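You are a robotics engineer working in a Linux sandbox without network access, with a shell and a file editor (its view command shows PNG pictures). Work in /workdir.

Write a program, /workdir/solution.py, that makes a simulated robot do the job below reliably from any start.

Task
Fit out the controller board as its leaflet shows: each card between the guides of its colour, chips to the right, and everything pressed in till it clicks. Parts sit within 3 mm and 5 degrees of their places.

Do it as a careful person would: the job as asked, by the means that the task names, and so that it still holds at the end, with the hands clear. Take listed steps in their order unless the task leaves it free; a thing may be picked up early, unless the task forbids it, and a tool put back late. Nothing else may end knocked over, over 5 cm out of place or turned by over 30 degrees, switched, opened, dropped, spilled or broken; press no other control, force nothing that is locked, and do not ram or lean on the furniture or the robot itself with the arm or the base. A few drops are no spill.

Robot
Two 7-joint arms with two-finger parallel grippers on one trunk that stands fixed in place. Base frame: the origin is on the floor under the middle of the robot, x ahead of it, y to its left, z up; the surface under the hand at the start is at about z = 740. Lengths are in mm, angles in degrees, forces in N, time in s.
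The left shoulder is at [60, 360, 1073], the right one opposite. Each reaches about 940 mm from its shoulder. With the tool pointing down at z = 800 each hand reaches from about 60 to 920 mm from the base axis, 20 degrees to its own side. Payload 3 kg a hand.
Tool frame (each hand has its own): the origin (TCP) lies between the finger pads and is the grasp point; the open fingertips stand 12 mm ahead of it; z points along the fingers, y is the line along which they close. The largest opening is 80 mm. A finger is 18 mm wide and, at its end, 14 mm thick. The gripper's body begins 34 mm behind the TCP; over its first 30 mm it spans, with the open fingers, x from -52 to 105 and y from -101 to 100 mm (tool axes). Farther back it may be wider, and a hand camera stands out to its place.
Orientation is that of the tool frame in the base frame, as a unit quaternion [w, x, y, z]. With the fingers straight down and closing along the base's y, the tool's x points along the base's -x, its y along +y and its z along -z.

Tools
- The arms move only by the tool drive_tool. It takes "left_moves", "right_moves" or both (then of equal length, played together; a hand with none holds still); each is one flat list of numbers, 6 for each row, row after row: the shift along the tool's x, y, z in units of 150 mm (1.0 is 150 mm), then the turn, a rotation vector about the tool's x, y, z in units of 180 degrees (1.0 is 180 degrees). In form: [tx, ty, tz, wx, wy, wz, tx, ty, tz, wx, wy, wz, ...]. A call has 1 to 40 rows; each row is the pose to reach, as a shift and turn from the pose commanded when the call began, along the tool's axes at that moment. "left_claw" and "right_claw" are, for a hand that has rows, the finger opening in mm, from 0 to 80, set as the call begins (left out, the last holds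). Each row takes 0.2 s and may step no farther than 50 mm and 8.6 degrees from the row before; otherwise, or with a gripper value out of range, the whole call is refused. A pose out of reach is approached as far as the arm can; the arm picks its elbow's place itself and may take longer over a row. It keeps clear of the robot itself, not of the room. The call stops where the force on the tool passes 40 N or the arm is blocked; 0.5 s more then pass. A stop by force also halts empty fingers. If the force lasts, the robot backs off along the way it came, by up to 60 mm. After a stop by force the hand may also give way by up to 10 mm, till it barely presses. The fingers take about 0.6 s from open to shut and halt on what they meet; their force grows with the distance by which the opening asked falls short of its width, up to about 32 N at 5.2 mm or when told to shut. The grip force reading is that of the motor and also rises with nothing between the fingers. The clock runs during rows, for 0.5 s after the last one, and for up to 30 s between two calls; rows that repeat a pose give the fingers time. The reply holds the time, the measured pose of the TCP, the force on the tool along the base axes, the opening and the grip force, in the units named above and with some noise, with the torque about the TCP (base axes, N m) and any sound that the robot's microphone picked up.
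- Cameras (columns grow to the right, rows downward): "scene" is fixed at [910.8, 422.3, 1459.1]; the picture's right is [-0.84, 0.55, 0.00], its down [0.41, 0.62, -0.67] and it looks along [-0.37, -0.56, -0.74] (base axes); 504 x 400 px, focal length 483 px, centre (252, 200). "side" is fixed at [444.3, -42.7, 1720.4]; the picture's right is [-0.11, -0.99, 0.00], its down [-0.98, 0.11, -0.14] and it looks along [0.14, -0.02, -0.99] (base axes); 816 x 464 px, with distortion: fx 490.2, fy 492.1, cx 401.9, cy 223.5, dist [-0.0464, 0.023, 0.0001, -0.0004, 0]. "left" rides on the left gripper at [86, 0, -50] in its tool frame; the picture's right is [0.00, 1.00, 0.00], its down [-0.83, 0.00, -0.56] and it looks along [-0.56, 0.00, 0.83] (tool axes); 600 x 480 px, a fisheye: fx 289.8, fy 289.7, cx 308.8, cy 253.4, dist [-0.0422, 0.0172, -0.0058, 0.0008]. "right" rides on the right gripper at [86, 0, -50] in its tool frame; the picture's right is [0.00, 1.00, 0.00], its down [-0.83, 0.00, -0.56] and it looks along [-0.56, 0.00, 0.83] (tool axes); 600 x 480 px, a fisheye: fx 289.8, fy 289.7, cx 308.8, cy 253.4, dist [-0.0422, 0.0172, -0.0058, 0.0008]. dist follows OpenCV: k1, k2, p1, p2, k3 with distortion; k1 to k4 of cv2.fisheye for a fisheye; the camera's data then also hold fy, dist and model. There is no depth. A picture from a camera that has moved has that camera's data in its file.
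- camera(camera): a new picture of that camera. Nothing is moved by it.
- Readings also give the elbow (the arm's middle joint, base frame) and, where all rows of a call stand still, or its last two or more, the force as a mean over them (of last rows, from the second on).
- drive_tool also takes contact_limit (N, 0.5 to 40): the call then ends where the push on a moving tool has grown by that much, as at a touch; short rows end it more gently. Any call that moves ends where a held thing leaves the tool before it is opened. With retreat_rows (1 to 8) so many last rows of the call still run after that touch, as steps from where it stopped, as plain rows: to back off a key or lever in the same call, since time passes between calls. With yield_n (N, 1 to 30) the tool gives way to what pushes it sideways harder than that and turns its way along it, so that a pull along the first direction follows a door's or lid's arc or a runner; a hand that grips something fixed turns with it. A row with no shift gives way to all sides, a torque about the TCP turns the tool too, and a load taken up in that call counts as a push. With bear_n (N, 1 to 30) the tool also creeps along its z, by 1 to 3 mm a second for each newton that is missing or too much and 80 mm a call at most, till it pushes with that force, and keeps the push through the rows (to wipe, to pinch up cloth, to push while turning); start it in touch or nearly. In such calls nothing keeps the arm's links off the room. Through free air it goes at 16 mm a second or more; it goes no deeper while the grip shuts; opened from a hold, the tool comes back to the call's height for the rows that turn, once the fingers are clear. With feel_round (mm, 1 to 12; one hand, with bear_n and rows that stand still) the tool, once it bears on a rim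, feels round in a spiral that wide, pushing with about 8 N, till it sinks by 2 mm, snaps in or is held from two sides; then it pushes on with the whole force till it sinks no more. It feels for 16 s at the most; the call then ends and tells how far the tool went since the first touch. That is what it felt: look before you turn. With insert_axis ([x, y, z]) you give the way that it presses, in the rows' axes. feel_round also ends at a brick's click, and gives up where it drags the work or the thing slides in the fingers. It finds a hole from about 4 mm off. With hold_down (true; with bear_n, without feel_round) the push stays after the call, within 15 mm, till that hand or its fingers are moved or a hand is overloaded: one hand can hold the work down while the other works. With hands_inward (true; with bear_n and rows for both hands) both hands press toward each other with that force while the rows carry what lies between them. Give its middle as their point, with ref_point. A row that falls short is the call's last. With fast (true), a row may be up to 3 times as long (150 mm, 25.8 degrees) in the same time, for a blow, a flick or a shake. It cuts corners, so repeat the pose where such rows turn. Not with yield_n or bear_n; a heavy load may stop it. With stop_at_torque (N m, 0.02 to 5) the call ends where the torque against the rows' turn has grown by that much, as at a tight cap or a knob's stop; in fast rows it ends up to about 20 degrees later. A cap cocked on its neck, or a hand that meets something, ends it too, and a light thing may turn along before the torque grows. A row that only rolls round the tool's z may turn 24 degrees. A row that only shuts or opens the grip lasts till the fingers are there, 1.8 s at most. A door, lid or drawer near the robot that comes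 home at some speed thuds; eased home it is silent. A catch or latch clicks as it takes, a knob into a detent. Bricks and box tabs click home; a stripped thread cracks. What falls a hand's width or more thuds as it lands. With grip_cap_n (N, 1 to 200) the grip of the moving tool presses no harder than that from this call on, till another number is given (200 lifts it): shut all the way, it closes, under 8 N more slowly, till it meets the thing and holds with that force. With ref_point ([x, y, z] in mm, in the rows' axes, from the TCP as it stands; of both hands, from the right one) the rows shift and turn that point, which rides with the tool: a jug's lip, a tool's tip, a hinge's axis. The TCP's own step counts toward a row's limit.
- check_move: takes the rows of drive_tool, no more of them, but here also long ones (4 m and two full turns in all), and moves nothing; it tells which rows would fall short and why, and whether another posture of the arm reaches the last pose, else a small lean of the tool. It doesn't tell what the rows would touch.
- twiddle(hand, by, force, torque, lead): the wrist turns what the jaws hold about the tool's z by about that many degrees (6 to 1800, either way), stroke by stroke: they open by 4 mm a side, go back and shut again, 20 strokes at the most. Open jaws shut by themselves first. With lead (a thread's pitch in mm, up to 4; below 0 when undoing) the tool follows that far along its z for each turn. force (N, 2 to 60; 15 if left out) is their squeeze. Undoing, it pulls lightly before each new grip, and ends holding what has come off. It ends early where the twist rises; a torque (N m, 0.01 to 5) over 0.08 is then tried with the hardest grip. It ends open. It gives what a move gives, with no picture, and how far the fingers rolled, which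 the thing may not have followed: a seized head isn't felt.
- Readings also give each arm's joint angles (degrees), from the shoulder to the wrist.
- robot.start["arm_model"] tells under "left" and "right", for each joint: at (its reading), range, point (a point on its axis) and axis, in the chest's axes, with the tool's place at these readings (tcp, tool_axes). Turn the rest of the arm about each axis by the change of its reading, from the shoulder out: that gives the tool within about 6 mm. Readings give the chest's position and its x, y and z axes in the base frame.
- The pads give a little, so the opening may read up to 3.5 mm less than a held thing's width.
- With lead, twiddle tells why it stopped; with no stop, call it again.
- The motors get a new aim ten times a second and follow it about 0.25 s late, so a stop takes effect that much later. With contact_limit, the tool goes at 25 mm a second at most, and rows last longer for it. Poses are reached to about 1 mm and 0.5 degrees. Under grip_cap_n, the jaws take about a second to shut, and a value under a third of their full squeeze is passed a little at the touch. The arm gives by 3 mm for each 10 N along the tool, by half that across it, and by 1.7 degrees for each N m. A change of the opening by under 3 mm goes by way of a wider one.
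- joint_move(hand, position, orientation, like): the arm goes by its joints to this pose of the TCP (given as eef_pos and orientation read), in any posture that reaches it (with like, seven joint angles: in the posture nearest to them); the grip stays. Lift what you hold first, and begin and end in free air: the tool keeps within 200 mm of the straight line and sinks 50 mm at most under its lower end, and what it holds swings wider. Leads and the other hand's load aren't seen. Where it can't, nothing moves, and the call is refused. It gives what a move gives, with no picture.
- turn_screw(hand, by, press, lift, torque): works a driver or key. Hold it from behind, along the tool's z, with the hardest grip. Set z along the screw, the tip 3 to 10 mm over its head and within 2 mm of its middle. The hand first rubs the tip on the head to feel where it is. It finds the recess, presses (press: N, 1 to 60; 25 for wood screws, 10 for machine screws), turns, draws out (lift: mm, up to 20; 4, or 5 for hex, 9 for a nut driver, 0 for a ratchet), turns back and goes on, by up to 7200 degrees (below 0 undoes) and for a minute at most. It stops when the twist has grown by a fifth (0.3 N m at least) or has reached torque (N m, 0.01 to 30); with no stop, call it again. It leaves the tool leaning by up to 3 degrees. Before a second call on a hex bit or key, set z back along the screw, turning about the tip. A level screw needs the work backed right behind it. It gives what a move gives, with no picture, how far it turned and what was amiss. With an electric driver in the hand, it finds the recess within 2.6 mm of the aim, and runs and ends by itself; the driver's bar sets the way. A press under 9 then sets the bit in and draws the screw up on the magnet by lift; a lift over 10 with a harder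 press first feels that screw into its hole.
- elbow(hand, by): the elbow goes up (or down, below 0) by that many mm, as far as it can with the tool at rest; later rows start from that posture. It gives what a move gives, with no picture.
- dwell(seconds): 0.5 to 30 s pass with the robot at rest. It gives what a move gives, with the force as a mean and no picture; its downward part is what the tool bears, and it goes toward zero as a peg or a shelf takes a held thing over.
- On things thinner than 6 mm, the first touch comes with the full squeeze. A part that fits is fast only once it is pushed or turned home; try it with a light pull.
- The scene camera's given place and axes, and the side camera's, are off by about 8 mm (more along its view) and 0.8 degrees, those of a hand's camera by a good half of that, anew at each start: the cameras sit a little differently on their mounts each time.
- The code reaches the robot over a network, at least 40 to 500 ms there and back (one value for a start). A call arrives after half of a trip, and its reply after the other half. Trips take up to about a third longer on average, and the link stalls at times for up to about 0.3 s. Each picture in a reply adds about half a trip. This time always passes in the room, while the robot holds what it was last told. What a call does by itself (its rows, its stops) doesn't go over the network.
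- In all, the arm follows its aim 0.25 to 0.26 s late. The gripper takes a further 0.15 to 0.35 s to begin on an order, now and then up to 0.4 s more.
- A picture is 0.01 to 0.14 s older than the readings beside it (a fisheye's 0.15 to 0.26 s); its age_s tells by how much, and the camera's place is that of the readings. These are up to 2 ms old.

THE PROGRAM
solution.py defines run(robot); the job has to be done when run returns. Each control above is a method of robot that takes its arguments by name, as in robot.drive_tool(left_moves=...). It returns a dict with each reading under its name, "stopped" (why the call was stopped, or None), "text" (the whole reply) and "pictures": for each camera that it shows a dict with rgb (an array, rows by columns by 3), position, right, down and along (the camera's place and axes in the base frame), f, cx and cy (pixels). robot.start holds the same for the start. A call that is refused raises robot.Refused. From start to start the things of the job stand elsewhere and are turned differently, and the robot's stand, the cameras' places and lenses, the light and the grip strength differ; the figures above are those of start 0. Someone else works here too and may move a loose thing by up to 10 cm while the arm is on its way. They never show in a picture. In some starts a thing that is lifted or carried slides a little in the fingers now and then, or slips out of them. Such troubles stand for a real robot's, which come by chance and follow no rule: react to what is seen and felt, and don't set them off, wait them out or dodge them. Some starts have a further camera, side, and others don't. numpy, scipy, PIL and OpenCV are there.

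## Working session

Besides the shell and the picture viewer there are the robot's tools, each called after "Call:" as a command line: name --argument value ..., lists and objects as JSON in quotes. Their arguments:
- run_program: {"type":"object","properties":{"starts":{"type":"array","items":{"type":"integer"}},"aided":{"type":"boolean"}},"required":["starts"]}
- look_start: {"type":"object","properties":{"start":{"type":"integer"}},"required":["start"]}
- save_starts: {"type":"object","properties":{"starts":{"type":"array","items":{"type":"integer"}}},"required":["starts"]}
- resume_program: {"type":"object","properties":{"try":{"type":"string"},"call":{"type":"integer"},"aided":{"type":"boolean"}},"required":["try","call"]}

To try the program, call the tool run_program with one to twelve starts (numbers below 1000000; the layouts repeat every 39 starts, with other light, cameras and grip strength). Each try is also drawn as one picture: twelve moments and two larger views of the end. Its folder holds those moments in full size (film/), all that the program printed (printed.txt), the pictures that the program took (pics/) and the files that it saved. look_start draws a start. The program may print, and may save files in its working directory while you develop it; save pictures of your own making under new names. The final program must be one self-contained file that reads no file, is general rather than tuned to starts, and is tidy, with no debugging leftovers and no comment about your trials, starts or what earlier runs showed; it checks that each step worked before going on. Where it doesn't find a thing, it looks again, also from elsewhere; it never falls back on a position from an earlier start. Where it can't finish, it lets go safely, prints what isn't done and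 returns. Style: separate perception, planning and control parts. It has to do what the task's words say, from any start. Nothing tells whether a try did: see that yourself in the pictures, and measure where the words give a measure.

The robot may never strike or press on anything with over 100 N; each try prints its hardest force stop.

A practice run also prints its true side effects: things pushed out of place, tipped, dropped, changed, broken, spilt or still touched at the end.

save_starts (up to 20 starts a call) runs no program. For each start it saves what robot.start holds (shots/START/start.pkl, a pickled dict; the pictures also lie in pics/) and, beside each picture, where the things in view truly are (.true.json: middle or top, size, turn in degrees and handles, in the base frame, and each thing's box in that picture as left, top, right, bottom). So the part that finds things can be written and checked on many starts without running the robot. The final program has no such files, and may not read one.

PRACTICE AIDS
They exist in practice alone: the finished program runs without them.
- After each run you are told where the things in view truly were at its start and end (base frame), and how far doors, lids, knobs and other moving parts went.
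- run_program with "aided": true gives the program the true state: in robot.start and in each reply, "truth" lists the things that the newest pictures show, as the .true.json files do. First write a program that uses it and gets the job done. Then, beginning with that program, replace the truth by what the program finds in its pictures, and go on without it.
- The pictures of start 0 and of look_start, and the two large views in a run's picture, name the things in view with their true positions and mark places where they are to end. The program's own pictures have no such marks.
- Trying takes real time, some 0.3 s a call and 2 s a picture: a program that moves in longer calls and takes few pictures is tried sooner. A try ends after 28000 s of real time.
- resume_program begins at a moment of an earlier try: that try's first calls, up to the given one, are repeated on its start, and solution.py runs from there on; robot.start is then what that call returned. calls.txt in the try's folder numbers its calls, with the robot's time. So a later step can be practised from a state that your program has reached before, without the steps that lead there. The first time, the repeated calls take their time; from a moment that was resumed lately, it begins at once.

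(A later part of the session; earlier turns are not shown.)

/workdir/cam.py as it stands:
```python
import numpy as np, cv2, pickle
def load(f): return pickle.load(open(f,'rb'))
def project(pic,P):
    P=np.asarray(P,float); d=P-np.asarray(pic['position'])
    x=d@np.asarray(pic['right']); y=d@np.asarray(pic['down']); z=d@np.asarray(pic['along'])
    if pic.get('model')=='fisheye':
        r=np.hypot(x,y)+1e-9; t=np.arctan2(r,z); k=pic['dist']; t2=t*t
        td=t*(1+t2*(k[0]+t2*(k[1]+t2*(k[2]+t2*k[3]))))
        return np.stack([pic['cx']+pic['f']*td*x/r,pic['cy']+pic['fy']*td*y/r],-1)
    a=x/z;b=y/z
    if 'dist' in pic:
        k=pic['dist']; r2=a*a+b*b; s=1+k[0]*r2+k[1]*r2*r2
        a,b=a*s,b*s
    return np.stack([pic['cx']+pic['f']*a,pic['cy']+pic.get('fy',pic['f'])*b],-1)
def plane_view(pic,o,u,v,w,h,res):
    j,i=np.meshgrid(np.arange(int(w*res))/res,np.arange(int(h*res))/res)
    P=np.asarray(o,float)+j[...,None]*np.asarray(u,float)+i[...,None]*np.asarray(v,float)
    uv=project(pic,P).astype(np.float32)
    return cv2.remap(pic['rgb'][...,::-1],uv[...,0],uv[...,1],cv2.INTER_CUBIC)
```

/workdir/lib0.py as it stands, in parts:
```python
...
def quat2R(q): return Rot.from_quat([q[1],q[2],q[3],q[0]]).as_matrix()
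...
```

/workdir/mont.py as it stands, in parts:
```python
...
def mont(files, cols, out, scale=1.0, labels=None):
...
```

Call:
run_program --starts '[0]'

```text
start 0: the program ran to its end; ended at 205 s after 179 calls; force stops 1, the hardest at 40 N; side effects: none; picture: runs/007_start0/film.png
truly, at the start (base frame, mm): white circuit card middle [558.0, 73.0, 787.0], turned -89.0 degrees; red circuit card middle [560.0, -1.0, 787.0], turned -89.0 degrees; yellow circuit card middle [556.0, 143.0, 787.0], turned -89.0 degrees; green circuit card middle [559.0, 35.0, 787.0], turned -89.0 degrees; blue circuit card middle [557.0, 107.0, 787.0], turned -89.0 degrees; relay middle [457.0, -83.0, 762.0], turned -4.0 degrees; blade fuse middle [749.0, -277.0, 744.0], turned 133.0 degrees; relay middle [438.0, 124.0, 762.0], turned 49.0 degrees; blade fuse middle [573.0, -301.0, 744.0], turned 40.0 degrees; green loop plug middle [649.0, -228.0, 759.0], turned -56.0 degrees; orange loop plug middle [659.0, -291.0, 759.0], turned -84.0 degrees; capacitor middle [403.0, -237.0, 763.0], turned 34.0 degrees; memory cell middle [483.0, -150.0, 757.0], turned 23.0 degrees; card stand middle [558.0, 75.0, 753.0], turned -89.0 degrees; parts block middle [575.0, -118.0, 747.0], turned -90.0 degrees
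truly, at the end (base frame, mm): white circuit card middle [558.0, 73.0, 787.0], turned -89.0 degrees; red circuit card middle [560.0, -1.0, 787.0], turned -89.0 degrees; yellow circuit card middle [556.0, 143.0, 787.0], turned -89.0 degrees; green circuit card middle [559.0, 35.0, 787.0], turned -89.0 degrees; blue circuit card middle [557.0, 107.0, 787.0], turned -89.0 degrees; relay middle [457.0, -83.0, 762.0], turned -4.0 degrees; blade fuse middle [749.0, -277.0, 744.0], turned 133.0 degrees; relay middle [438.0, 124.0, 762.0], turned 49.0 degrees; blade fuse middle [573.0, -301.0, 744.0], turned 40.0 degrees; green loop plug middle [649.0, -228.0, 759.0], turned -56.0 degrees; orange loop plug middle [659.0, -291.0, 759.0], turned -84.0 degrees; capacitor middle [403.0, -237.0, 763.0], turned 34.0 degrees; memory cell middle [483.0, -150.0, 757.0], turned 23.0 degrees; card stand middle [558.0, 75.0, 753.0], turned -89.0 degrees; parts block middle [575.0, -118.0, 747.0], turned -90.0 degrees; controller leaflet middle [931.0, -19.0, 873.0], turned -88.0 degrees
 68.9 905.6] err [-0.6 -1.1  0.8] [0. 0. 0.] F [0.1, -0.6, 0.0] w 80.0 t 168.2 None []
left go [700.9  70.  884.5] -> [700.   69.  885.1] err [-0.9 -1.   0.6] [-0.24  0.21 -0.09] F [0.6, -0.3, 0.2] w 80.0 t 169.7 None []
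left go [706.   59.2 884.5] -> [704.8  57.6 885.2] err [-1.2 -1.6  0.7] [-0.18  0.04 -0.11] F [0.2, 0.3, -0.4] w 80.0 t 172.2 None []
left go [713.5  71.5 885.3] -> [712.5  70.4 886.2] err [-1.  -1.1  0.9] [-0.14  0.23  0.08] F [0.0, 0.9, 0.6] w 80.0 t 175.9 None []
left go [715.   84.1 884.5] -> [714.3  83.1 885.3] err [-0.7 -1.   0.8] [ 0.06  0.02 -0.24] F [-0.3, 0.7, 0.3] w 80.0 t 178.4 None []
left go [691.3  46.3 881.1] -> [691.3  44.6 881.6] err [-0.  -1.7  0.5] [-0.08  0.09  0.17] F [0.1, 0.1, 0.0] w 80.0 t 180.8 None []
left go [691.3  46.3 881.1] -> [691.3  44.6 881.5] err [-0.  -1.7  0.4] [-0.08  0.09  0.17] F [0.0, -0.1, -0.2] w 80.0 t 181.7 None []
left go [687.2 100.  870. ] -> [685.6  98.4 870.8] err [-1.6 -1.6  0.8] [-0.14 -0.08  0.08] F [0.7, 0.2, -0.3] w 80.0 t 183.7 None []
left go [687.2 100.  848.5] -> [686.9  98.7 849. ] err [-0.3 -1.3  0.5] [-0.11  0.03 -0.03] F [-0.5, -0.2, 0.7] w 80.0 t 184.9 None []
left go [687.2 100.  870. ] -> [686.5  99.1 870.2] err [-0.7 -0.9  0.2] [-0.11  0.03 -0.03] F [0.5, 0.0, 0.0] w 80.0 t 185.9 None []
left go [687.2  40.  870. ] -> [686.   38.7 869.7] err [-1.2 -1.3 -0.3] [0.08 0.03 0.14] F [-0.2, 0.3, -0.3] w 80.0 t 186.8 None []
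left go [687.2  40.  848.5] -> [686.5  38.  848.1] err [-0.7 -2.  -0.4] [-0.11  0.03 -0.03] F [0.2, -0.5, -0.1] w 80.0 t 188.0 None []
left go [687.2  40.  870. ] -> [687.3  38.5 869.1] err [ 0.1 -1.5 -0.9] [-0.11  0.03 -0.03] F [-0.9, -0.1, -0.9] w 80.0 t 188.9 None []
left go [714.9  70.  923.7] -> [713.5  68.2 924.9] err [-1.4 -1.8  1.2] [ 0.02  0.3  -0.11] F [0.0, -0.3, -0.5] w 80.0 t 189.9 None []
left go [714.9  70.  923.7] -> [713.9  68.1 924.6] err [-1.  -1.9  0.9] [ 0.02  0.08 -0.11] F [0.5, -0.2, -0.5] w 80.0 t 191.1 None []
left go [515.2  75.  890.5] -> [515.2  73.5 891.6] err [-0.  -1.5  1.1] [-0.11  0.03 -0.03] F [-0.5, 0.2, -0.2] w 80.0 t 193.4 None []
left go [558.   95.7 897.2] -> [557.2  94.3 898.4] err [-0.8 -1.4  1.2] [-0.08 -0.08 -0.08] F [0.7, 0.7, -0.1] w 80.0 t 197.1 None []
left go [556.2  75.  899.2] -> [555.5  73.1 899.8] err [-0.7 -1.9  0.6] [ 0.22  0.1  -0.13] F [0.1, 1.0, 0.0] w 80.0 t 200.8 None []
left go [558.   54.3 897.2] -> [557.1  52.1 898.2] err [-0.9 -2.2  1. ] [-0.24  0.08  0.  ] F [0.2, 0.3, 0.1] w 80.0 t 204.4 None []
```

```bash
cd /workdir; grep -v "None \[\]" runs/007_start0/printed.txt | cut -c1-420; python3 -c "
from cam import *; from mont import *
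P=[load(f'runs/007_start0/R{k}.pkl') for k in range(16)]
mont([p['rgb'][...,::-1] for p in P],4,'v/a.png',0.8,list(range(16)))
"
```

```text
right go [ 573.  -318.5  850. ] -> [ 564.8 -306.1  851. ] err [-8.2 12.4  1. ] [ -0.24  -0.39 -46.13] F [-0.3, 0.3, 0.1] w 80.2 t 100.5 stopped in row 8 (right hand): the arm was blocked (forearm on something outside); the commanded pose is now the measured one []
["right joints allow a turn about the tool's z of: [190.0, -210.0]", 'the right forearm leant on something, up to 57 N', 'hardest press of base, trunk or arm so far: 34 N', 'stops so far: 1', 'stopped in row 8 (right hand): the arm was blocked (forearm on something outside); the commanded pose is now the measured one']
right go [ 573.  -318.5  817. ] -> [ 564.9 -305.8  847.2] err [-8.1 12.7 30.2] [ -0.45  -0.39 -40.09] F [-0.6, -0.5, 0.0] w 80.2 t 101.5 stopped in row 3 (right hand): the arm was blocked (forearm on something outside); the commanded pose is now the measured one []
["right joints allow a turn about the tool's z of: [190.0, -210.0]", 'the right forearm leant on something, up to 27 N', 'hardest press of base, trunk or arm so far: 34 N', 'stops so far: 2', 'stopped in row 3 (right hand): the arm was blocked (forearm on something outside); the commanded pose is now the measured one']
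right go [ 564.9 -305.8  850. ] -> [ 565.2 -304.1  848.8] err [ 0.3  1.7 -1.2] [ -0.52  -0.57 -38.72] F [-0.2, 0.2, -0.1] w 80.2 t 103.4 stopped in row 2 (right hand): the arm was blocked (forearm on something outside); the commanded pose is now the measured one []
["right joints allow a turn about the tool's z of: [200.0, -210.0]", 'the right forearm leant on something, up to 35 N', 'hardest press of base, trunk or arm so far: 34 N', 'stops so far: 3', 'stopped in row 2 (right hand): the arm was blocked (forearm on something outside); the commanded pose is now the measured one']
right go [ 649.  -245.5  850. ] -> [ 642.5 -236.9  851. ] err [-6.5  8.6  1. ] [ -0.31  -0.26 -28.79] F [0.5, 0.2, 0.1] w 80.2 t 115.2 stopped in row 10 (right hand): the arm was blocked (forearm on something outside); the commanded pose is now the measured one []
["right joints allow a turn about the tool's z of: [200.0, -200.0]", 'the right forearm leant on something, up to 21 N', 'hardest press of base, trunk or arm so far: 34 N', 'stops so far: 4', 'stopped in row 10 (right hand): the arm was blocked (forearm on something outside); the commanded pose is now the measured one']
right go [ 649.  -245.5  832. ] -> [ 643.8 -237.   848.8] err [-5.2  8.5 16.8] [ -0.29  -0.39 -23.93] F [-0.3, -0.6, -0.3] w 80.2 t 117.0 stopped in row 3 (right hand): the arm was blocked (forearm on something outside); the commanded pose is now the measured one []
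["right joints allow a turn about the tool's z of: [210.0, -190.0]", 'the right forearm leant on something, up to 23 N', 'hardest press of base, trunk or arm so far: 34 N', 'stops so far: 5', 'stopped in row 3 (right hand): the arm was blocked (forearm on something outside); the commanded pose is now the measured one']
right go [ 643.8 -237.   850. ] -> [ 643.2 -236.4  849.1] err [-0.6  0.6 -0.9] [ -0.46  -0.5  -16.8 ] F [-0.2, 0.1, -0.4] w 80.2 t 118.2 stopped in row 3 (right hand): the arm was blocked (forearm on something outside); the commanded pose is now the measured one []
["right joints allow a turn about the tool's z of: [210.0, -180.0]", 'the right forearm leant on something, up to 13 N', 'hardest press of base, trunk or arm so far: 34 N', 'stops so far: 6', 'stopped in row 3 (right hand): the arm was blocked (forearm on something outside); the commanded pose is now the measured one']
right go [ 659.  -308.5  850. ] -> [ 649.4 -297.8  850.9] err [-9.6 10.7  0.9] [ -0.15  -0.08 -49.31] F [0.2, -0.2, 0.2] w 80.2 t 129.2 stopped in row 7 (right hand): the arm was blocked (forearm on something outside); the commanded pose is now the measured one []
["right joints allow a turn about the tool's z of: [190.0, -210.0]", 'the right forearm leant on something, up to 24 N', 'hardest press of base, trunk or arm so far: 34 N', 'stops so far: 7', 'stopped in row 7 (right hand): the arm was blocked (forearm on something outside); the commanded pose is now the measured one']
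right go [ 659.  -308.5  832. ] -> [ 650.  -296.4  852. ] err [-9.  12.1 20. ] [ -0.16  -0.19 -47.72] F [-0.8, 0.4, 0.1] w 80.2 t 130.8 stopped in row 2 (right hand): the arm was blocked (forearm on something outside); the commanded pose is now the measured one []
["right joints allow a turn about the tool's z of: [200.0, -210.0]", 'the right forearm leant on something, up to 34 N', 'hardest press of base, trunk or arm so far: 34 N', 'stops so far: 8', 'stopped in row 2 (right hand): the arm was blocked (forearm on something outside); the commanded pose is now the measured one']
right go [ 650.  -296.4  852. ] -> [ 650.3 -295.8  852.2] err [0.3 0.6 0.2] [ -0.34  -0.7  -38.98] F [1.0, -1.0, -0.8] w 80.2 t 132.1 stopped in row 3 (right hand): the arm was blocked (forearm on something outside); the commanded pose is now the measured one []
["right joints allow a turn about the tool's z of: [200.0, -200.0]", 'the right forearm leant on something, up to 21 N', 'hardest press of base, trunk or arm so far: 34 N', 'stops so far: 9', 'stopped in row 3 (right hand): the arm was blocked (forearm on something outside); the commanded pose is now the measured one']
right go [ 403.  -254.5  850. ] -> [ 398.6 -239.   850.4] err [-4.4 15.5  0.4] [ -0.13  -0.06 -20.8 ] F [0.3, 0.1, -0.7] w 80.2 t 145.1 stopped in row 11 (right hand): the arm was blocked (forearm on something outside); the commanded pose is now the measured one []
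["right joints allow a turn about the tool's z of: [210.0, -70.0]", 'the right forearm leant on something, up to 39 N', 'hardest press of base, trunk or arm so far: 34 N', 'stops so far: 10', 'stopped in row 11 (right hand): the arm was blocked (forearm on something outside); the commanded pose is now the measured one']
right go [ 403.  -254.5  835. ] -> [ 398.5 -242.7  846.6] err [-4.5 11.8 11.6] [ -0.32  -0.14 -15.75] F [-0.4, 0.2, -0.4] w 80.2 t 146.8 stopped in row 3 (right hand): the arm was blocked (forearm on something outside); the commanded pose is now the measured one []
["right joints allow a turn about the tool's z of: [210.0, -200.0]", 'the right forearm leant on something, up to 35 N', 'hardest press of base, trunk or arm so far: 34 N', 'stops so far: 11', 'stopped in row 3 (right hand): the arm was blocked (forearm on something outside); the commanded pose is now the measured one']
right go [ 398.5 -242.7  850. ] -> [ 398.1 -242.4  847.4] err [-0.4  0.3 -2.6] [ -0.48  -0.1  -10.41] F [0.0, -0.3, 0.0] w 80.2 t 148.0 stopped in row 3 (right hand): the arm was blocked (forearm on something outside); the commanded pose is now the measured one []
["right joints allow a turn about the tool's z of: [220.0, -190.0]", 'the right forearm leant on something, up to 21 N', 'hardest press of base, trunk or arm so far: 34 N', 'stops so far: 12', 'stopped in row 3 (right hand): the arm was blocked (forearm on something outside); the commanded pose is now the measured one']
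right go [ 483.  -167.5  850. ] -> [ 472.6 -156.3  850.6] err [-10.4  11.2   0.6] [ -0.1   -0.34 -50.03] F [-1.0, 0.0, -0.6] w 80.2 t 159.7 stopped in row 7 (right hand): the arm was blocked (forearm on something outside); the commanded pose is now the measured one []
["right joints allow a turn about the tool's z of: [110.0, -250.0]", 'the right forearm leant on something, up to 33 N', 'hardest press of base, trunk or arm so far: 34 N', 'stops so far: 13', 'stopped in row 7 (right hand): the arm was blocked (forearm on something outside); the commanded pose is now the measured one']
right go [ 483.  -167.5  829. ] -> [ 474.1 -156.5  849.8] err [-8.9 11.  20.8] [ -0.39  -0.67 -44.63] F [0.2, 0.4, -0.4] w 80.2 t 161.5 stopped in row 3 (right hand): the arm was blocked (forearm on something outside); the commanded pose is now the measured one []
["right joints allow a turn about the tool's z of: [120.0, -240.0]", 'the right forearm leant on something, up to 31 N', 'hardest press of base, trunk or arm so far: 34 N', 'stops so far: 14', 'stopped in row 3 (right hand): the arm was blocked (forearm on something outside); the commanded pose is now the measured one']
right go [ 420. -450. 1080.] -> [ 470.  -176.5  958.8] err [  50.   273.5 -121.2] [ 0.23 -0.11  0.23] F [-0.3, 0.0, 0.7] w 80.2 t 164.6 stopped in row 3 (right hand): the force on the tool passed its limit at 40 N (the readings are from after the stop); the commanded pose is now the measured one []
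["right joints allow a turn about the tool's z of: [80.0, -280.0]", 'the right forearm leant on something, up to 125 N', 'hardest press of base, trunk or arm so far: 34 N', 'stops so far: 15, the hardest at 40 N', 'stopped in row 3 (right hand): the force on the tool passed its limit at 40 N (the readings are from after the stop); the commanded pose is now the measured one']
```

View /workdir/v/a.png

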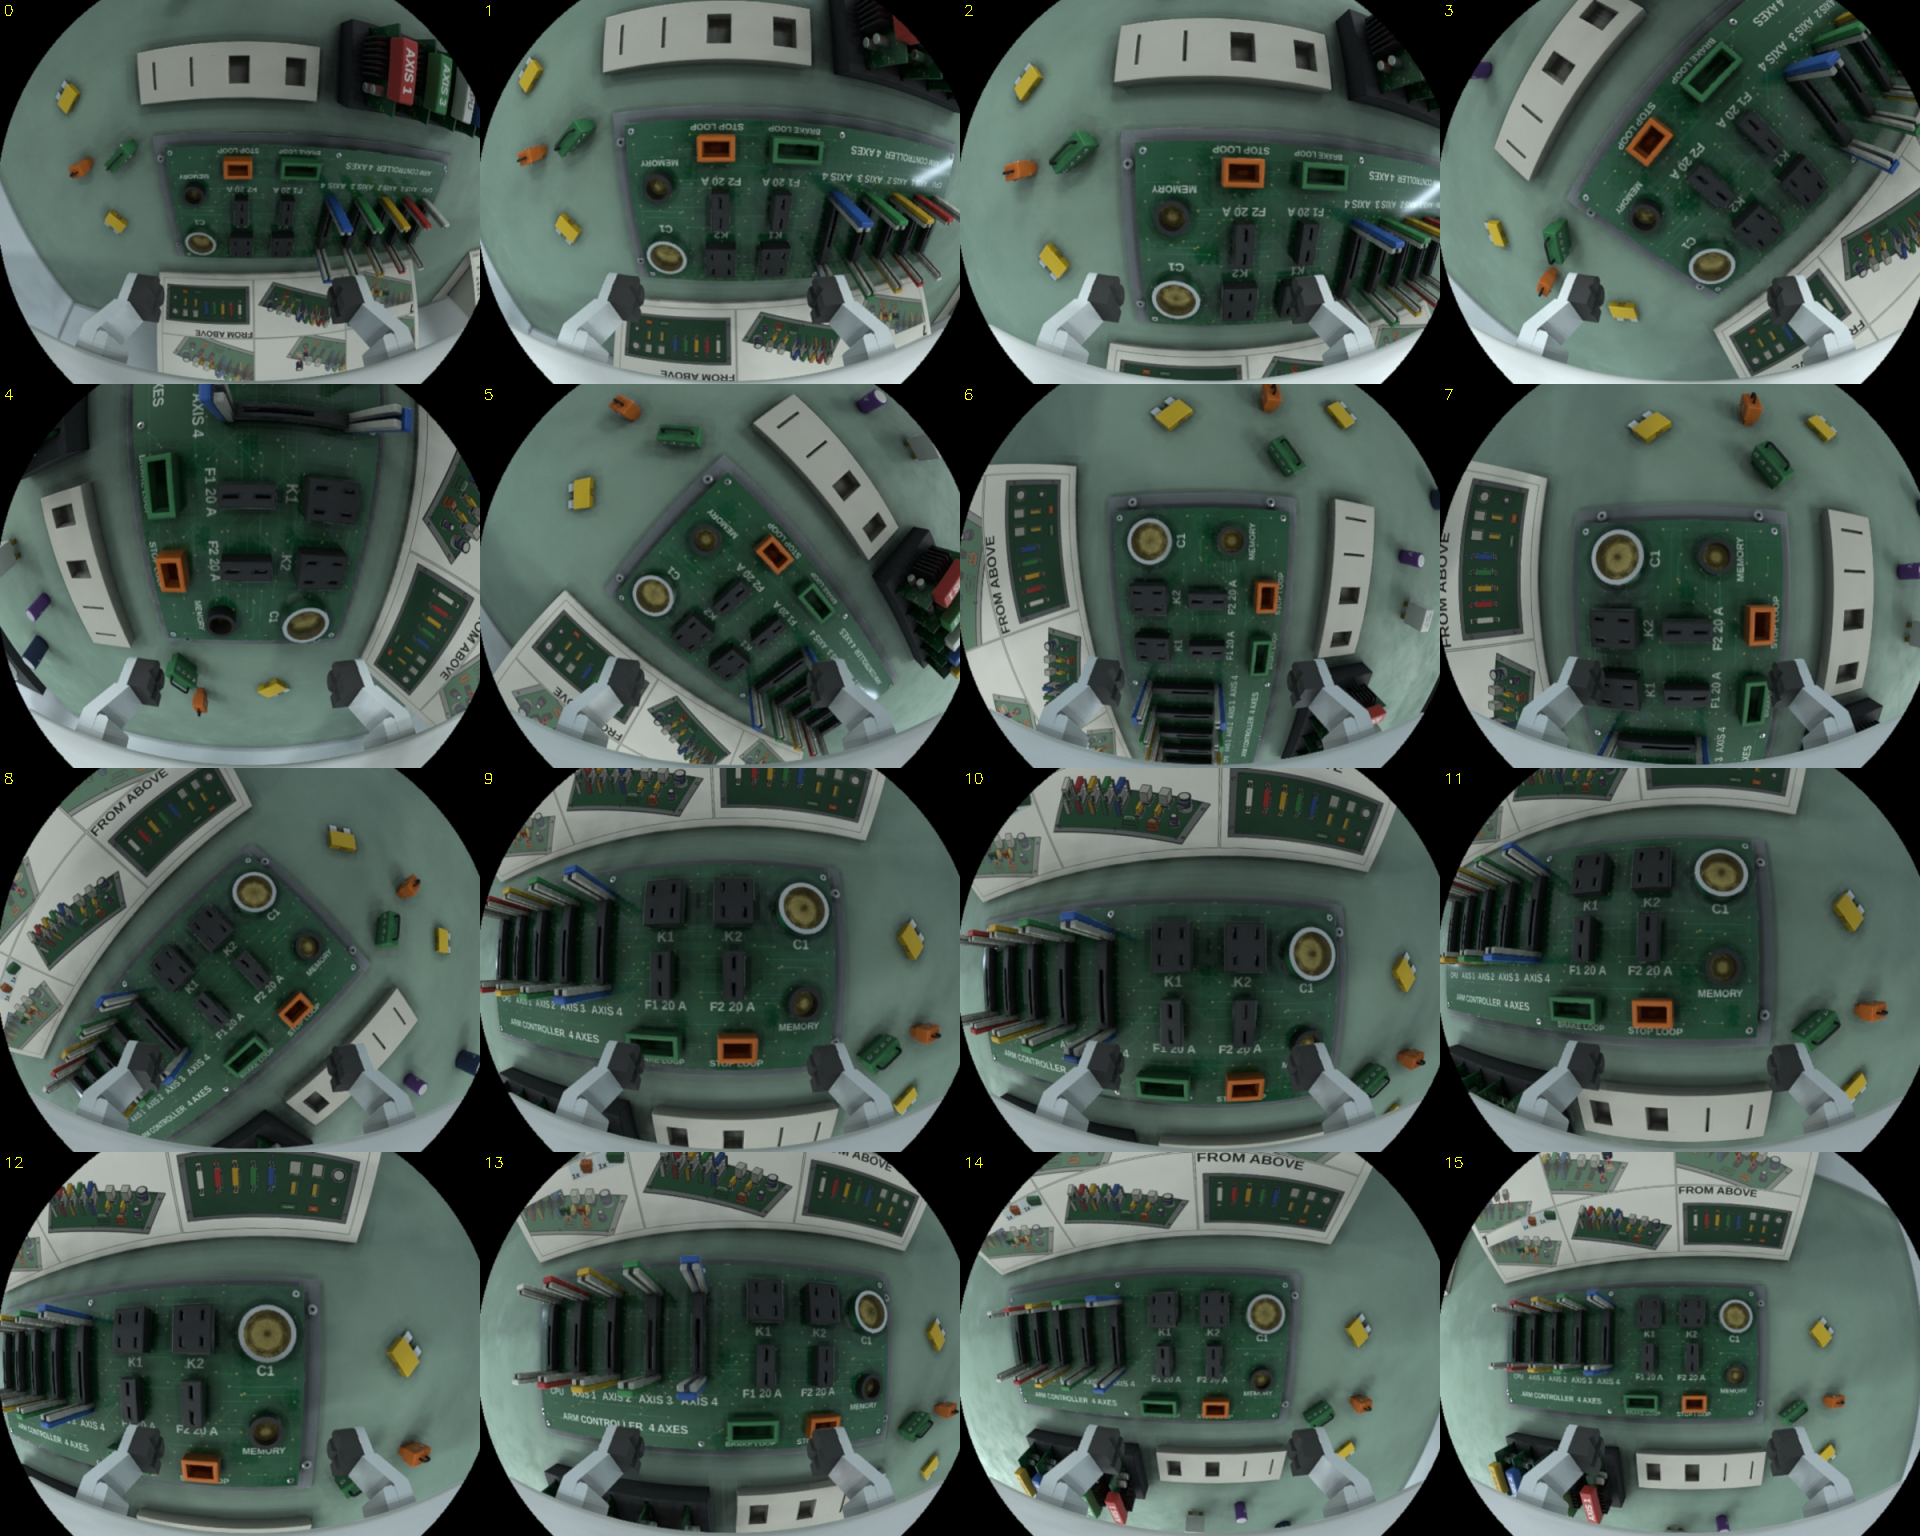

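```bash
cd /workdir; python3 -c "
from cam import *
m,L,A=load('runs/007_start0/log.pkl')
for i,r in enumerate(A):
    if i%2==0 or r['stopped']: print(r['t'],[int(x) for x in r['right_eef_pos']],[int(x) for x in r['right_joint angles']],[int(x) for x in r['right_elbow']],'STOP' if r['stopped'] else '')
" | head -70
```

```text
4.3 [660, -99, 904] [17, 29, 6, 102, -4, 47, 26] [275, -282, 1306] 
6.2 [713, -99, 869] [15, 46, 7, 77, -1, 65, 21] [334, -277, 1231] 
8.3 [713, -100, 869] [15, 46, 7, 78, -1, 65, 21] [328, -271, 1234] 
10.8 [717, -130, 827] [13, 58, 7, 61, 0, 81, 17] [362, -279, 1167] 
13.9 [719, -135, 870] [16, 41, 0, 86, 10, 56, 60] [316, -285, 1253] 
15.9 [718, -136, 869] [16, 41, 0, 87, 10, 56, 60] [319, -283, 1257] 
18.9 [714, -120, 839] [28, 42, -10, 91, 10, 46, 104] [307, -239, 1247] 
24.4 [718, -106, 869] [15, 50, 10, 69, -13, 74, -16] [340, -265, 1209] 
26.4 [717, -105, 870] [15, 50, 10, 69, -13, 74, -16] [339, -264, 1210] 
29.6 [714, -95, 865] [17, 47, 12, 77, -29, 68, -49] [331, -254, 1226] 
31.5 [714, -87, 869] [25, 54, 7, 65, -35, 82, -47] [329, -220, 1188] 
34.0 [714, -86, 869] [25, 54, 7, 64, -34, 82, -47] [328, -219, 1191] 
37.1 [684, -69, 859] [22, 38, 9, 98, -55, 48, -65] [295, -249, 1271] 
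40.0 [671, -99, 869] [10, 31, 9, 113, -78, 14, -89] [282, -306, 1301] 
42.5 [671, -100, 869] [10, 31, 9, 113, -77, 14, -89] [284, -303, 1300] 
44.6 [702, -79, 818] [13, 41, 7, 102, -79, 15, -87] [322, -286, 1255] 
46.6 [648, -129, 869] [11, 27, 6, 118, -84, 11, -82] [269, -309, 1318] 
49.1 [646, -129, 869] [11, 26, 5, 119, -84, 11, -83] [272, -311, 1319] 
51.5 [701, -139, 817] [11, 39, 3, 106, -84, 9, -85] [320, -304, 1264] 
53.7 [676, -28, 870] [16, 35, 11, 105, -71, 20, -91] [293, -274, 1284] 
55.8 [677, -30, 869] [16, 35, 11, 106, -71, 20, -92] [294, -274, 1281] 
58.3 [706, -98, 894] [-1, 34, 25, 105, -43, 29, -126] [303, -330, 1291] 
60.7 [672, -99, 917] [8, 25, 12, 115, -68, 16, -98] [264, -310, 1324] 
63.4 [532, -117, 819] [15, 23, 8, 131, -112, 16, -49] [250, -295, 1333] 
67.7 [574, -107, 869] [12, 24, 15, 117, -21, 46, -46] [251, -294, 1326] 
70.2 [574, -108, 869] [12, 24, 16, 118, -21, 45, -46] [250, -295, 1332] 
74.5 [584, -117, 830] [17, 29, 6, 113, 0, 45, 22] [272, -280, 1306] 
76.6 [495, -84, 850] [17, 27, 11, 113, 8, 66, 23] [266, -277, 1314] 
78.6 [494, -82, 850] [17, 28, 11, 113, 9, 66, 22] [264, -279, 1312] 
82.1 [439, -83, 831] [41, 13, -9, 147, -42, 9, 74] [183, -266, 1360] 
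85.9 [456, -100, 850] [-33, 23, 58, 146, -20, 15, -49] [235, -392, 1347] 
88.0 [456, -100, 849] [-33, 23, 57, 146, -20, 15, -49] [235, -391, 1346] 
92.8 [611, -300, 808] [-14, 42, 22, 98, -12, 72, 13] [327, -397, 1257] 
95.6 [554, -300, 850] [-12, 14, 13, 145, -33, 6, 33] [215, -374, 1358] 
97.7 [555, -300, 850] [-12, 14, 14, 145, -32, 6, 32] [218, -374, 1359] 
100.5 [564, -306, 851] [-45, 21, 44, 142, -20, 12, -28] [218, -442, 1347] STOP
101.5 [564, -305, 847] [-47, 23, 46, 142, -21, 13, -33] [225, -451, 1341] STOP
103.4 [565, -304, 848] [-44, 21, 44, 142, -15, 13, -39] [221, -437, 1341] STOP
105.9 [687, -228, 849] [-4, 53, 22, 71, -10, 87, 17] [361, -353, 1200] 
107.9 [687, -229, 848] [-4, 53, 21, 71, -10, 87, 16] [360, -353, 1199] 
110.9 [630, -228, 831] [-1, 26, 12, 127, -33, 13, 39] [270, -348, 1321] 
115.2 [642, -236, 851] [-35, 34, 44, 123, -26, 24, -36] [277, -445, 1296] STOP
117.0 [643, -237, 848] [-34, 34, 43, 122, -24, 25, -43] [280, -442, 1298] STOP
118.2 [643, -236, 849] [-36, 36, 45, 121, -24, 27, -50] [282, -453, 1294] STOP
122.5 [697, -291, 823] [-8, 56, 20, 69, -12, 87, 12] [364, -376, 1184] 
125.2 [641, -291, 850] [-11, 24, 15, 128, -28, 14, 28] [263, -378, 1327] 
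127.2 [641, -291, 850] [-11, 24, 15, 128, -28, 15, 28] [262, -377, 1329] 
129.2 [649, -297, 850] [-36, 31, 38, 125, -26, 19, -20] [268, -448, 1307] STOP
130.8 [650, -296, 852] [-33, 30, 36, 125, -21, 19, -25] [265, -437, 1314] STOP
132.1 [650, -295, 852] [-36, 31, 39, 124, -21, 21, -34] [268, -449, 1309] STOP
134.4 [440, -236, 850] [-21, 17, 35, 135, -2, 60, 17] [223, -370, 1356] 
136.5 [441, -237, 850] [-22, 17, 36, 135, -2, 60, 17] [222, -376, 1354] 
139.7 [385, -237, 835] [-73, -7, 96, 172, -8, -7, 31] [124, -292, 1385] 
145.1 [398, -239, 850] [94, -16, -90, 167, -27, 6, -39] [150, -444, 1377] STOP
146.8 [398, -242, 846] [96, -16, -91, 167, -21, 7, -49] [151, -443, 1375] STOP
148.0 [398, -242, 847] [95, -18, -91, 166, -23, 9, -53] [148, -451, 1374] STOP
152.1 [521, -151, 820] [149, -49, -124, 112, -28, 70, 41] [325, -435, 1241] 
155.0 [464, -150, 850] [146, -16, -126, 147, -68, 19, 82] [211, -382, 1361] 
157.0 [466, -151, 850] [139, -20, -119, 146, -72, 23, 83] [218, -401, 1353] 
159.7 [472, -156, 850] [130, -27, -116, 146, -70, 17, 35] [229, -447, 1337] STOP
161.5 [474, -156, 849] [131, -27, -117, 146, -68, 17, 27] [233, -448, 1333] STOP
164.6 [470, -176, 958] [98, -25, -75, 143, -33, 48, 47] [151, -460, 1368] STOP
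```

View /workdir/runs/007_start0/film.png

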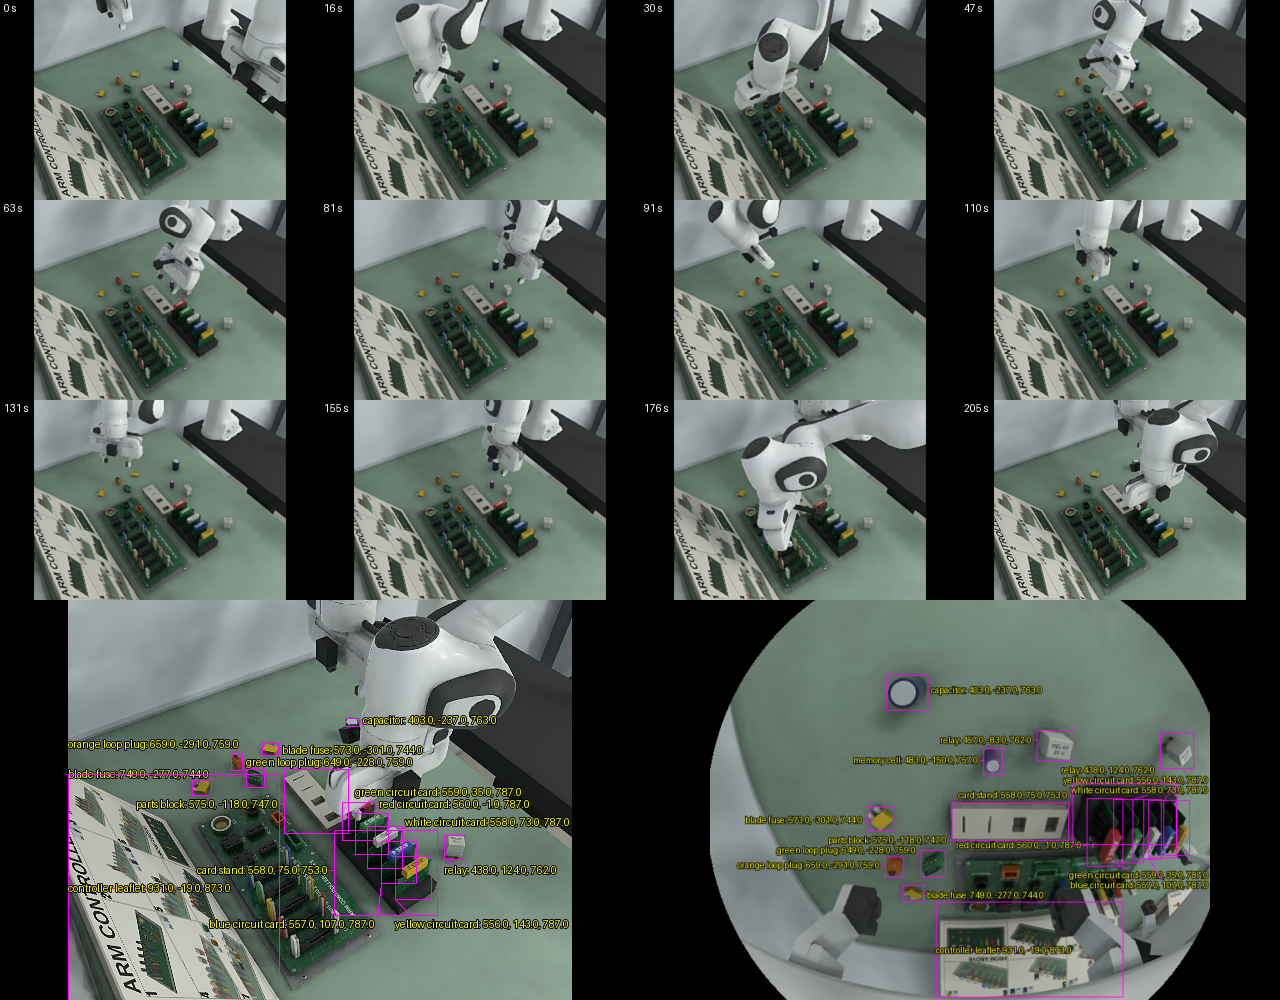

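```bash
cd /workdir; cat > kin.py <<'E'
import numpy as np
from scipy.spatial.transform import Rotation as Rot
def fk(m,q,chest=np.array([0,0,1073.])):
    R=np.eye(3); t=np.zeros(3); pts=[]
    for i in range(7):
        a=np.array(m['axis'][i]); a/=np.linalg.norm(a); p=np.array(m['point'][i])
        pts.append(R@p+t+chest)
        Ri=Rot.from_rotvec(a*np.radians(q[i]-m['at'][i])).as_matrix()
        t=R@(p-Ri@p)+t; R=R@Ri
    return R@np.array(m['tcp'])+t+chest, R@np.array(m['tool_axes']).T, np.array(pts)
E
python3 -c "
from cam import *; from kin import *; from lib0 import quat2R
m,L,A=load('runs/007_start0/log.pkl')
for n,G in (('right',A),('left',L)):
  E=[]
  for r in G:
    p,R,pts=fk(m[n],r[n+'_joint angles'],np.array(r['chest position']))
    E.append([*(p-r[n+'_eef_pos']),*Rot.from_matrix(R@quat2R(r[n+'_orientation']).T).as_rotvec(degrees=True),*(pts[3]-r[n+'_elbow'])])
  E=np.array(E); print(E.mean(0).round(2),E.std(0).round(2),abs(E).max(0).round(2))
# camera data versus tool data
E=[]
for k in range(19):
    p=load(f'runs/007_start0/R{k}.pkl'); 
    if k==0: print({a:b for a,b in p.items() if a!='rgb'})
"
python3 -c "
from cam import *; from mont import *
s=load('shots/0/start.pkl')
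a=plane_view(s['pictures']['right'],[1200,0,740],[0,-1,0],[-1,0,0],800,1000,0.8)
for y in range(-700,0,50): cv2.line(a,(int(-y*.8),0),(int(-y*.8),20 if y%100==0 else 10),(0,0,255))
for x in range(200,1200,50): cv2.line(a,(0,int((1200-x)*.8)),(20 if x%100==0 else 10,int((1200-x)*.8)),(0,0,255))
s=load('shots/21/start.pkl')
b=plane_view(s['pictures']['right'],[1200,0,740],[0,-1,0],[-1,0,0],800,1000,0.8)
s=load('shots/27/start.pkl')
c=plane_view(s['pictures']['right'],[1200,0,740],[0,-1,0],[-1,0,0],800,1000,0.8)
mont([a,b,c],3,'v/a.png')
"
```

```text
[-0.13 -0.12  0.13 -0.01  0.   -0.    0.08  0.24  0.17] [0.34 0.42 0.39 0.06 0.07 0.06 1.65 1.32 1.49] [0.91 1.13 1.01 0.15 0.2  0.17 4.11 3.71 4.3 ]
[ 0.08  0.03  0.11  0.05 -0.01 -0.01  0.71  0.61 -0.69] [0.34 0.46 0.33 0.06 0.06 0.05 1.12 1.38 1.26] [0.9  1.05 0.71 0.18 0.15 0.1  3.25 2.47 3.48]
{'position': array([575. , -99.5, 954.8]), 'right': array([8.e-04, 1.e+00, 1.e-03]), 'down': array([ 0.8277, -0.0012,  0.5613]), 'along': array([ 5.613e-01,  5.000e-04, -8.277e-01]), 'f': 289.8, 'cx': 308.8, 'cy': 253.4, 'fy': 289.7, 'dist': array([-0.0422,  0.0172, -0.0058,  0.0008]), 'model': 'fisheye', 'age_s': 0.228, 'tcp': None, 'quat': None, 'width': None}
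```

View /workdir/v/a.png

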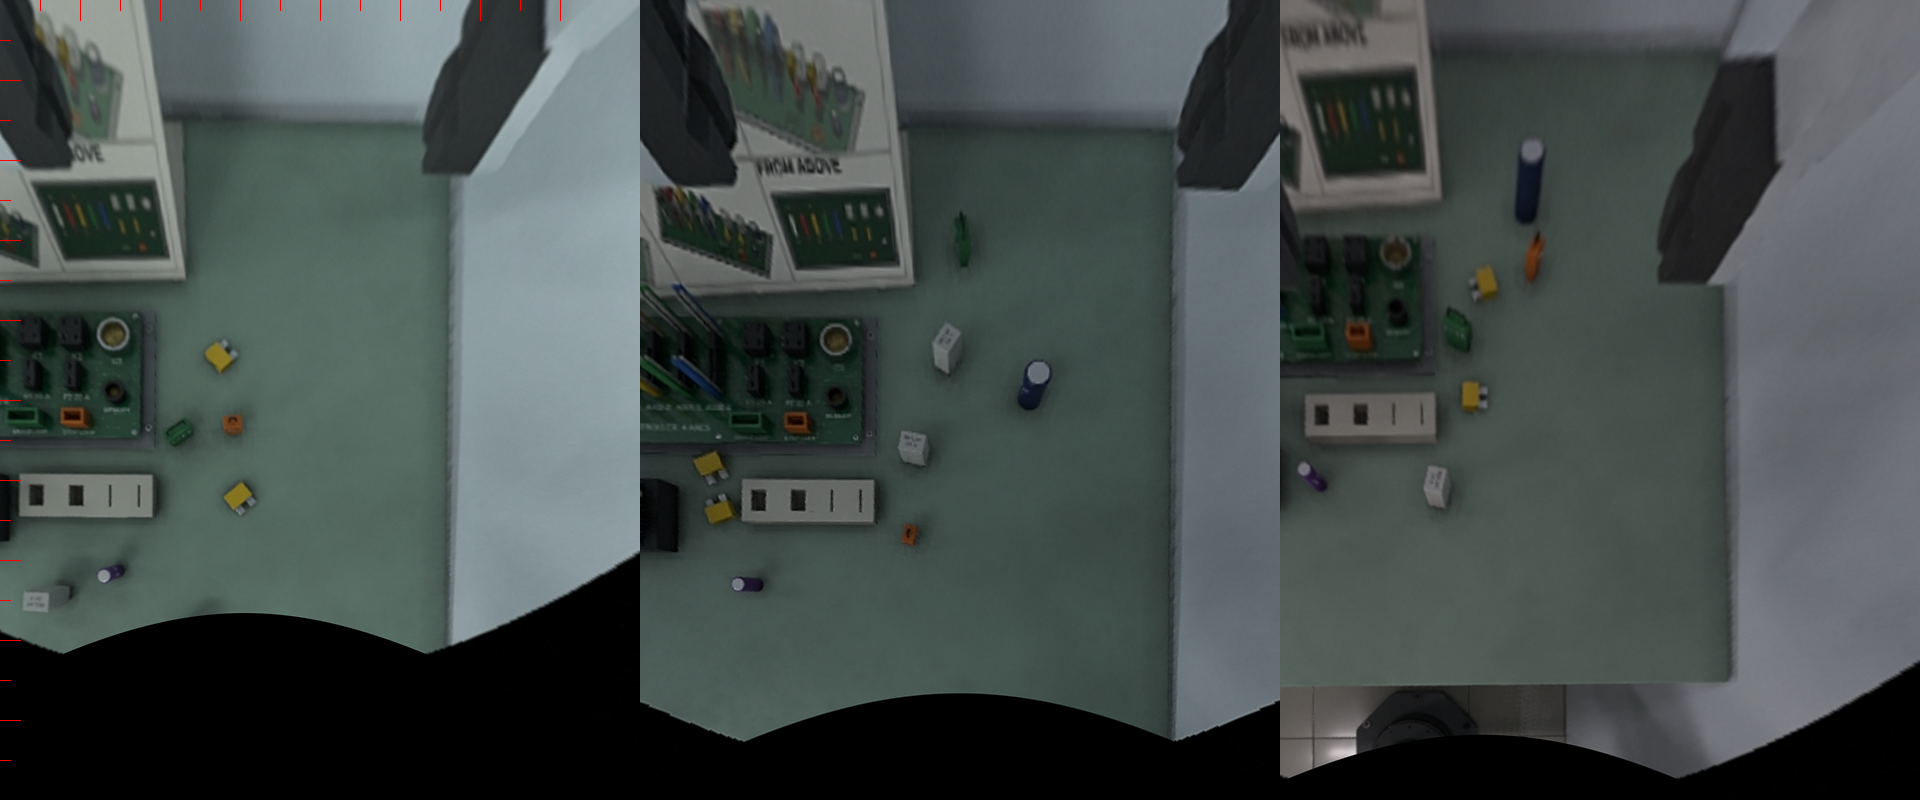

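```bash
cd /workdir; cat > ba.py <<'E'
from cam import *
from scipy.spatial.transform import Rotation as Rot
from scipy.optimize import least_squares
from scipy.sparse import lil_matrix
def corrected(p,h):
    R=np.stack([p['right'],p['down'],p['along']],1); U,_,V=np.linalg.svd(R); R=U@V
    q=dict(p); q['position']=np.asarray(p['position'])+R@h[:3]; R=R@Rot.from_rotvec(np.radians(h[3:6])).as_matrix()
    q['right'],q['down'],q['along']=R.T
    return q
def track(pics,H,zb,box,res=3,search=8):
    x1,y1,w,hh=box
    def rect(p): 
        a=plane_view(p,[x1,y1,zb],[0,-1,0],[-1,0,0],w,hh,res)[...,2].astype(np.float32)
        return a
    C=[corrected(p,h) for p,h in zip(pics,H)]
    I=[rect(p) for p in C]
    med=np.median(I,0).astype(np.float32)
    return C,I,med
if __name__=='__main__':
    import sys
    names=[f'R{k}' for k in range(16)]+[f'L{k}' for k in range(9)]
    pics=[load(f'runs/007_start0/{n}.pkl') for n in names]; hand=[0 if n[0]=='R' else 1 for n in names]
    h=np.zeros((2,6)); zb=748; res=3; box=(815,200,400,190)
    for it,search in enumerate((12,4,2)):
        C,I,med=track(pics,[h[k] for k in hand],zb,box,res)
        obs=[]; X=[]
        for ref,(c0,c1) in ((9,(200,390)),(16+7,(10,200))):
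            m=np.zeros(I[0].shape,np.uint8); m[10*res:-15*res,c0*res:c1*res]=1
            if ref>15: m[:115*res]=0
            T=I[ref] if it==0 else med
            for (u,v) in cv2.goodFeaturesToTrack(cv2.GaussianBlur(T,(0,0),2),70,0.01,6*res,mask=m,blockSize=15)[:,0].astype(int):
                r=7*res; s=search*res; o=[]
                if min(u,v)<r+s or v+r+s>=T.shape[0] or u+r+s>=T.shape[1]: continue
                t=T[v-r:v+r+1,u-r:u+r+1]
                for k in range(len(I)):
                    c=cv2.matchTemplate(I[k][v-r-s:v+r+s+1,u-r-s:u+r+s+1],t,cv2.TM_CCOEFF_NORMED)
                    j,i=np.unravel_index(c.argmax(),c.shape)
                    if c.max()<0.88 or min(i,j)==0 or max(i,j)==2*s: continue
                    di=.5*(c[j,i-1]-c[j,i+1])/(c[j,i-1]-2*c[j,i]+c[j,i+1]); dj=.5*(c[j-1,i]-c[j+1,i])/(c[j-1,i]-2*c[j,i]+c[j+1,i])
                    P=np.array([box[0]-(v+j+dj-s)/res,box[1]-(u+i+di-s)/res,zb])
                    o.append((k,len(X),*project(C[k],P)))
                if len(o)>=6: obs+=o; X.append([box[0]-v/res,box[1]-u/res,zb])
        obs=np.array(obs); X=np.array(X); K=obs[:,0].astype(int); J=obs[:,1].astype(int)
        def fun(x):
            hh=x[:12].reshape(2,6); P=x[12:].reshape(-1,3); r=np.zeros((len(obs),2))
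            for k in range(len(pics)):
                m=K==k; r[m]=project(corrected(pics[k],hh[hand[k]]),P[J[m]])-obs[m,2:]
            return r.ravel()
        S=lil_matrix((2*len(obs),12+X.size)); S[:,:12]=1
        for n,j in enumerate(J): S[2*n:2*n+2,12+3*j:15+3*j]=1
        x=np.r_[h.ravel(),X.ravel()]
        from scipy.optimize._numdiff import approx_derivative
        for sc in (3,2,1,.5,.5,.3,.3,.3):
            r=fun(x); Jm=approx_derivative(fun,x,method='2-point',abs_step=1e-4,sparsity=S).tocsr()
            w=np.repeat(1/(1+(r.reshape(-1,2)**2).sum(1)/sc**2),2)
            A=(Jm.T@Jm.multiply(w[:,None])).toarray(); x=x-np.linalg.solve(A+1e-5*np.eye(len(x)),Jm.T@(w*r))
        h=x[:12].reshape(2,6); X=x[12:].reshape(-1,3); r=fun(x).reshape(-1,2)
        zb=np.median(X[:,2])
        print(len(obs),len(X),'h',h.round(2),'zb',zb,'med res',np.median(np.hypot(*r.T)))
    for k in range(len(pics)): print(names[k],(K==k).sum(),np.median(r[K==k],0).round(2),np.median(np.hypot(*r[K==k].T)).round(2))
    print(np.sort(X[:,2]).round(1))
    np.save('h007.npy',h)
    cv2.imwrite('v/a.png',np.clip(med*1.6,0,255))
E
time python3 ba.py
```

```text
931 67 h [[ 0.14 -2.2  -0.02  0.11  0.14 -0.64]
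 [-5.65 -1.58 -2.68 -0.21 -0.06  0.02]] zb 752.4237323694139 med res 0.2796243255940084
1423 86 h [[ 0.29 -2.04 -0.22  0.17  0.1  -0.65]
 [-5.5  -1.73 -2.67 -0.26 -0.1   0.05]] zb 752.278095567172 med res 0.2576391491754473
1435 85 h [[ 0.3  -2.05 -0.24  0.17  0.1  -0.65]
 [-5.49 -1.74 -2.66 -0.26 -0.1   0.06]] zb 752.2778116046231 med res 0.25748742043880923
R0 64 [ 0.39 -0.02] 0.44
R1 60 [0.09 0.26] 0.3
R2 48 [-0.67 -0.58] 0.89
R3 47 [ 0.05 -0.04] 0.18
R4 35 [ 0.05 -0.06] 0.12
R5 57 [-0.21 -0.28] 0.37
R6 72 [ 0.19 -0.13] 0.33
R7 38 [-0.3  -0.42] 0.48
R8 70 [-0.14  0.42] 0.45
R9 63 [-0.06  0.08] 0.13
R10 32 [-0.31 -0.13] 0.39
R11 75 [ 0.14 -0.14] 0.22
R12 41 [0.02 0.03] 0.11
R13 63 [-0.45  0.04] 0.46
R14 44 [-0.13  0.23] 0.3
R15 75 [ 0.12 -0.01] 0.15
L0 69 [-0.16 -0.13] 0.24
L1 73 [0.06 0.07] 0.16
L2 75 [-0.1   0.03] 0.12
L3 59 [ 0.05 -0.2 ] 0.21
L4 60 [0.07 0.16] 0.18
L5 59 [0.03 0.01] 0.11
L6 48 [-0.29 -0.09] 0.36
L7 59 [ 0.3  -0.11] 0.3
L8 49 [0.2 0.2] 0.34
[751.9 751.9 751.9 751.9 752.  752.  752.1 752.1 752.1 752.2 752.2 752.2
 752.2 752.2 752.2 752.2 752.2 752.2 752.2 752.2 752.2 752.2 752.2 752.2
 752.2 752.2 752.2 752.2 752.2 752.2 752.2 752.2 752.3 752.3 752.3 752.3
 752.3 752.3 752.3 752.3 752.3 752.3 752.3 752.3 752.3 752.3 752.3 752.3
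 752.3 752.3 752.3 752.3 752.3 752.3 752.3 752.3 752.3 752.3 752.3 752.3
 752.3 752.3 752.3 752.3 752.3 752.4 752.4 752.4 752.4 752.4 752.4 752.4
 752.4 752.4 752.4 752.4 752.5 752.5 752.6 752.6 752.7 752.9 753.1 753.3
 753.4][ WARN:0@7.474] global loadsave.cpp:1063 imwrite_ Unsupported depth image for selected encoder is fallbacked to CV_8U.

real	0m7.600s
user	0m7.143s
sys	0m1.070s
```

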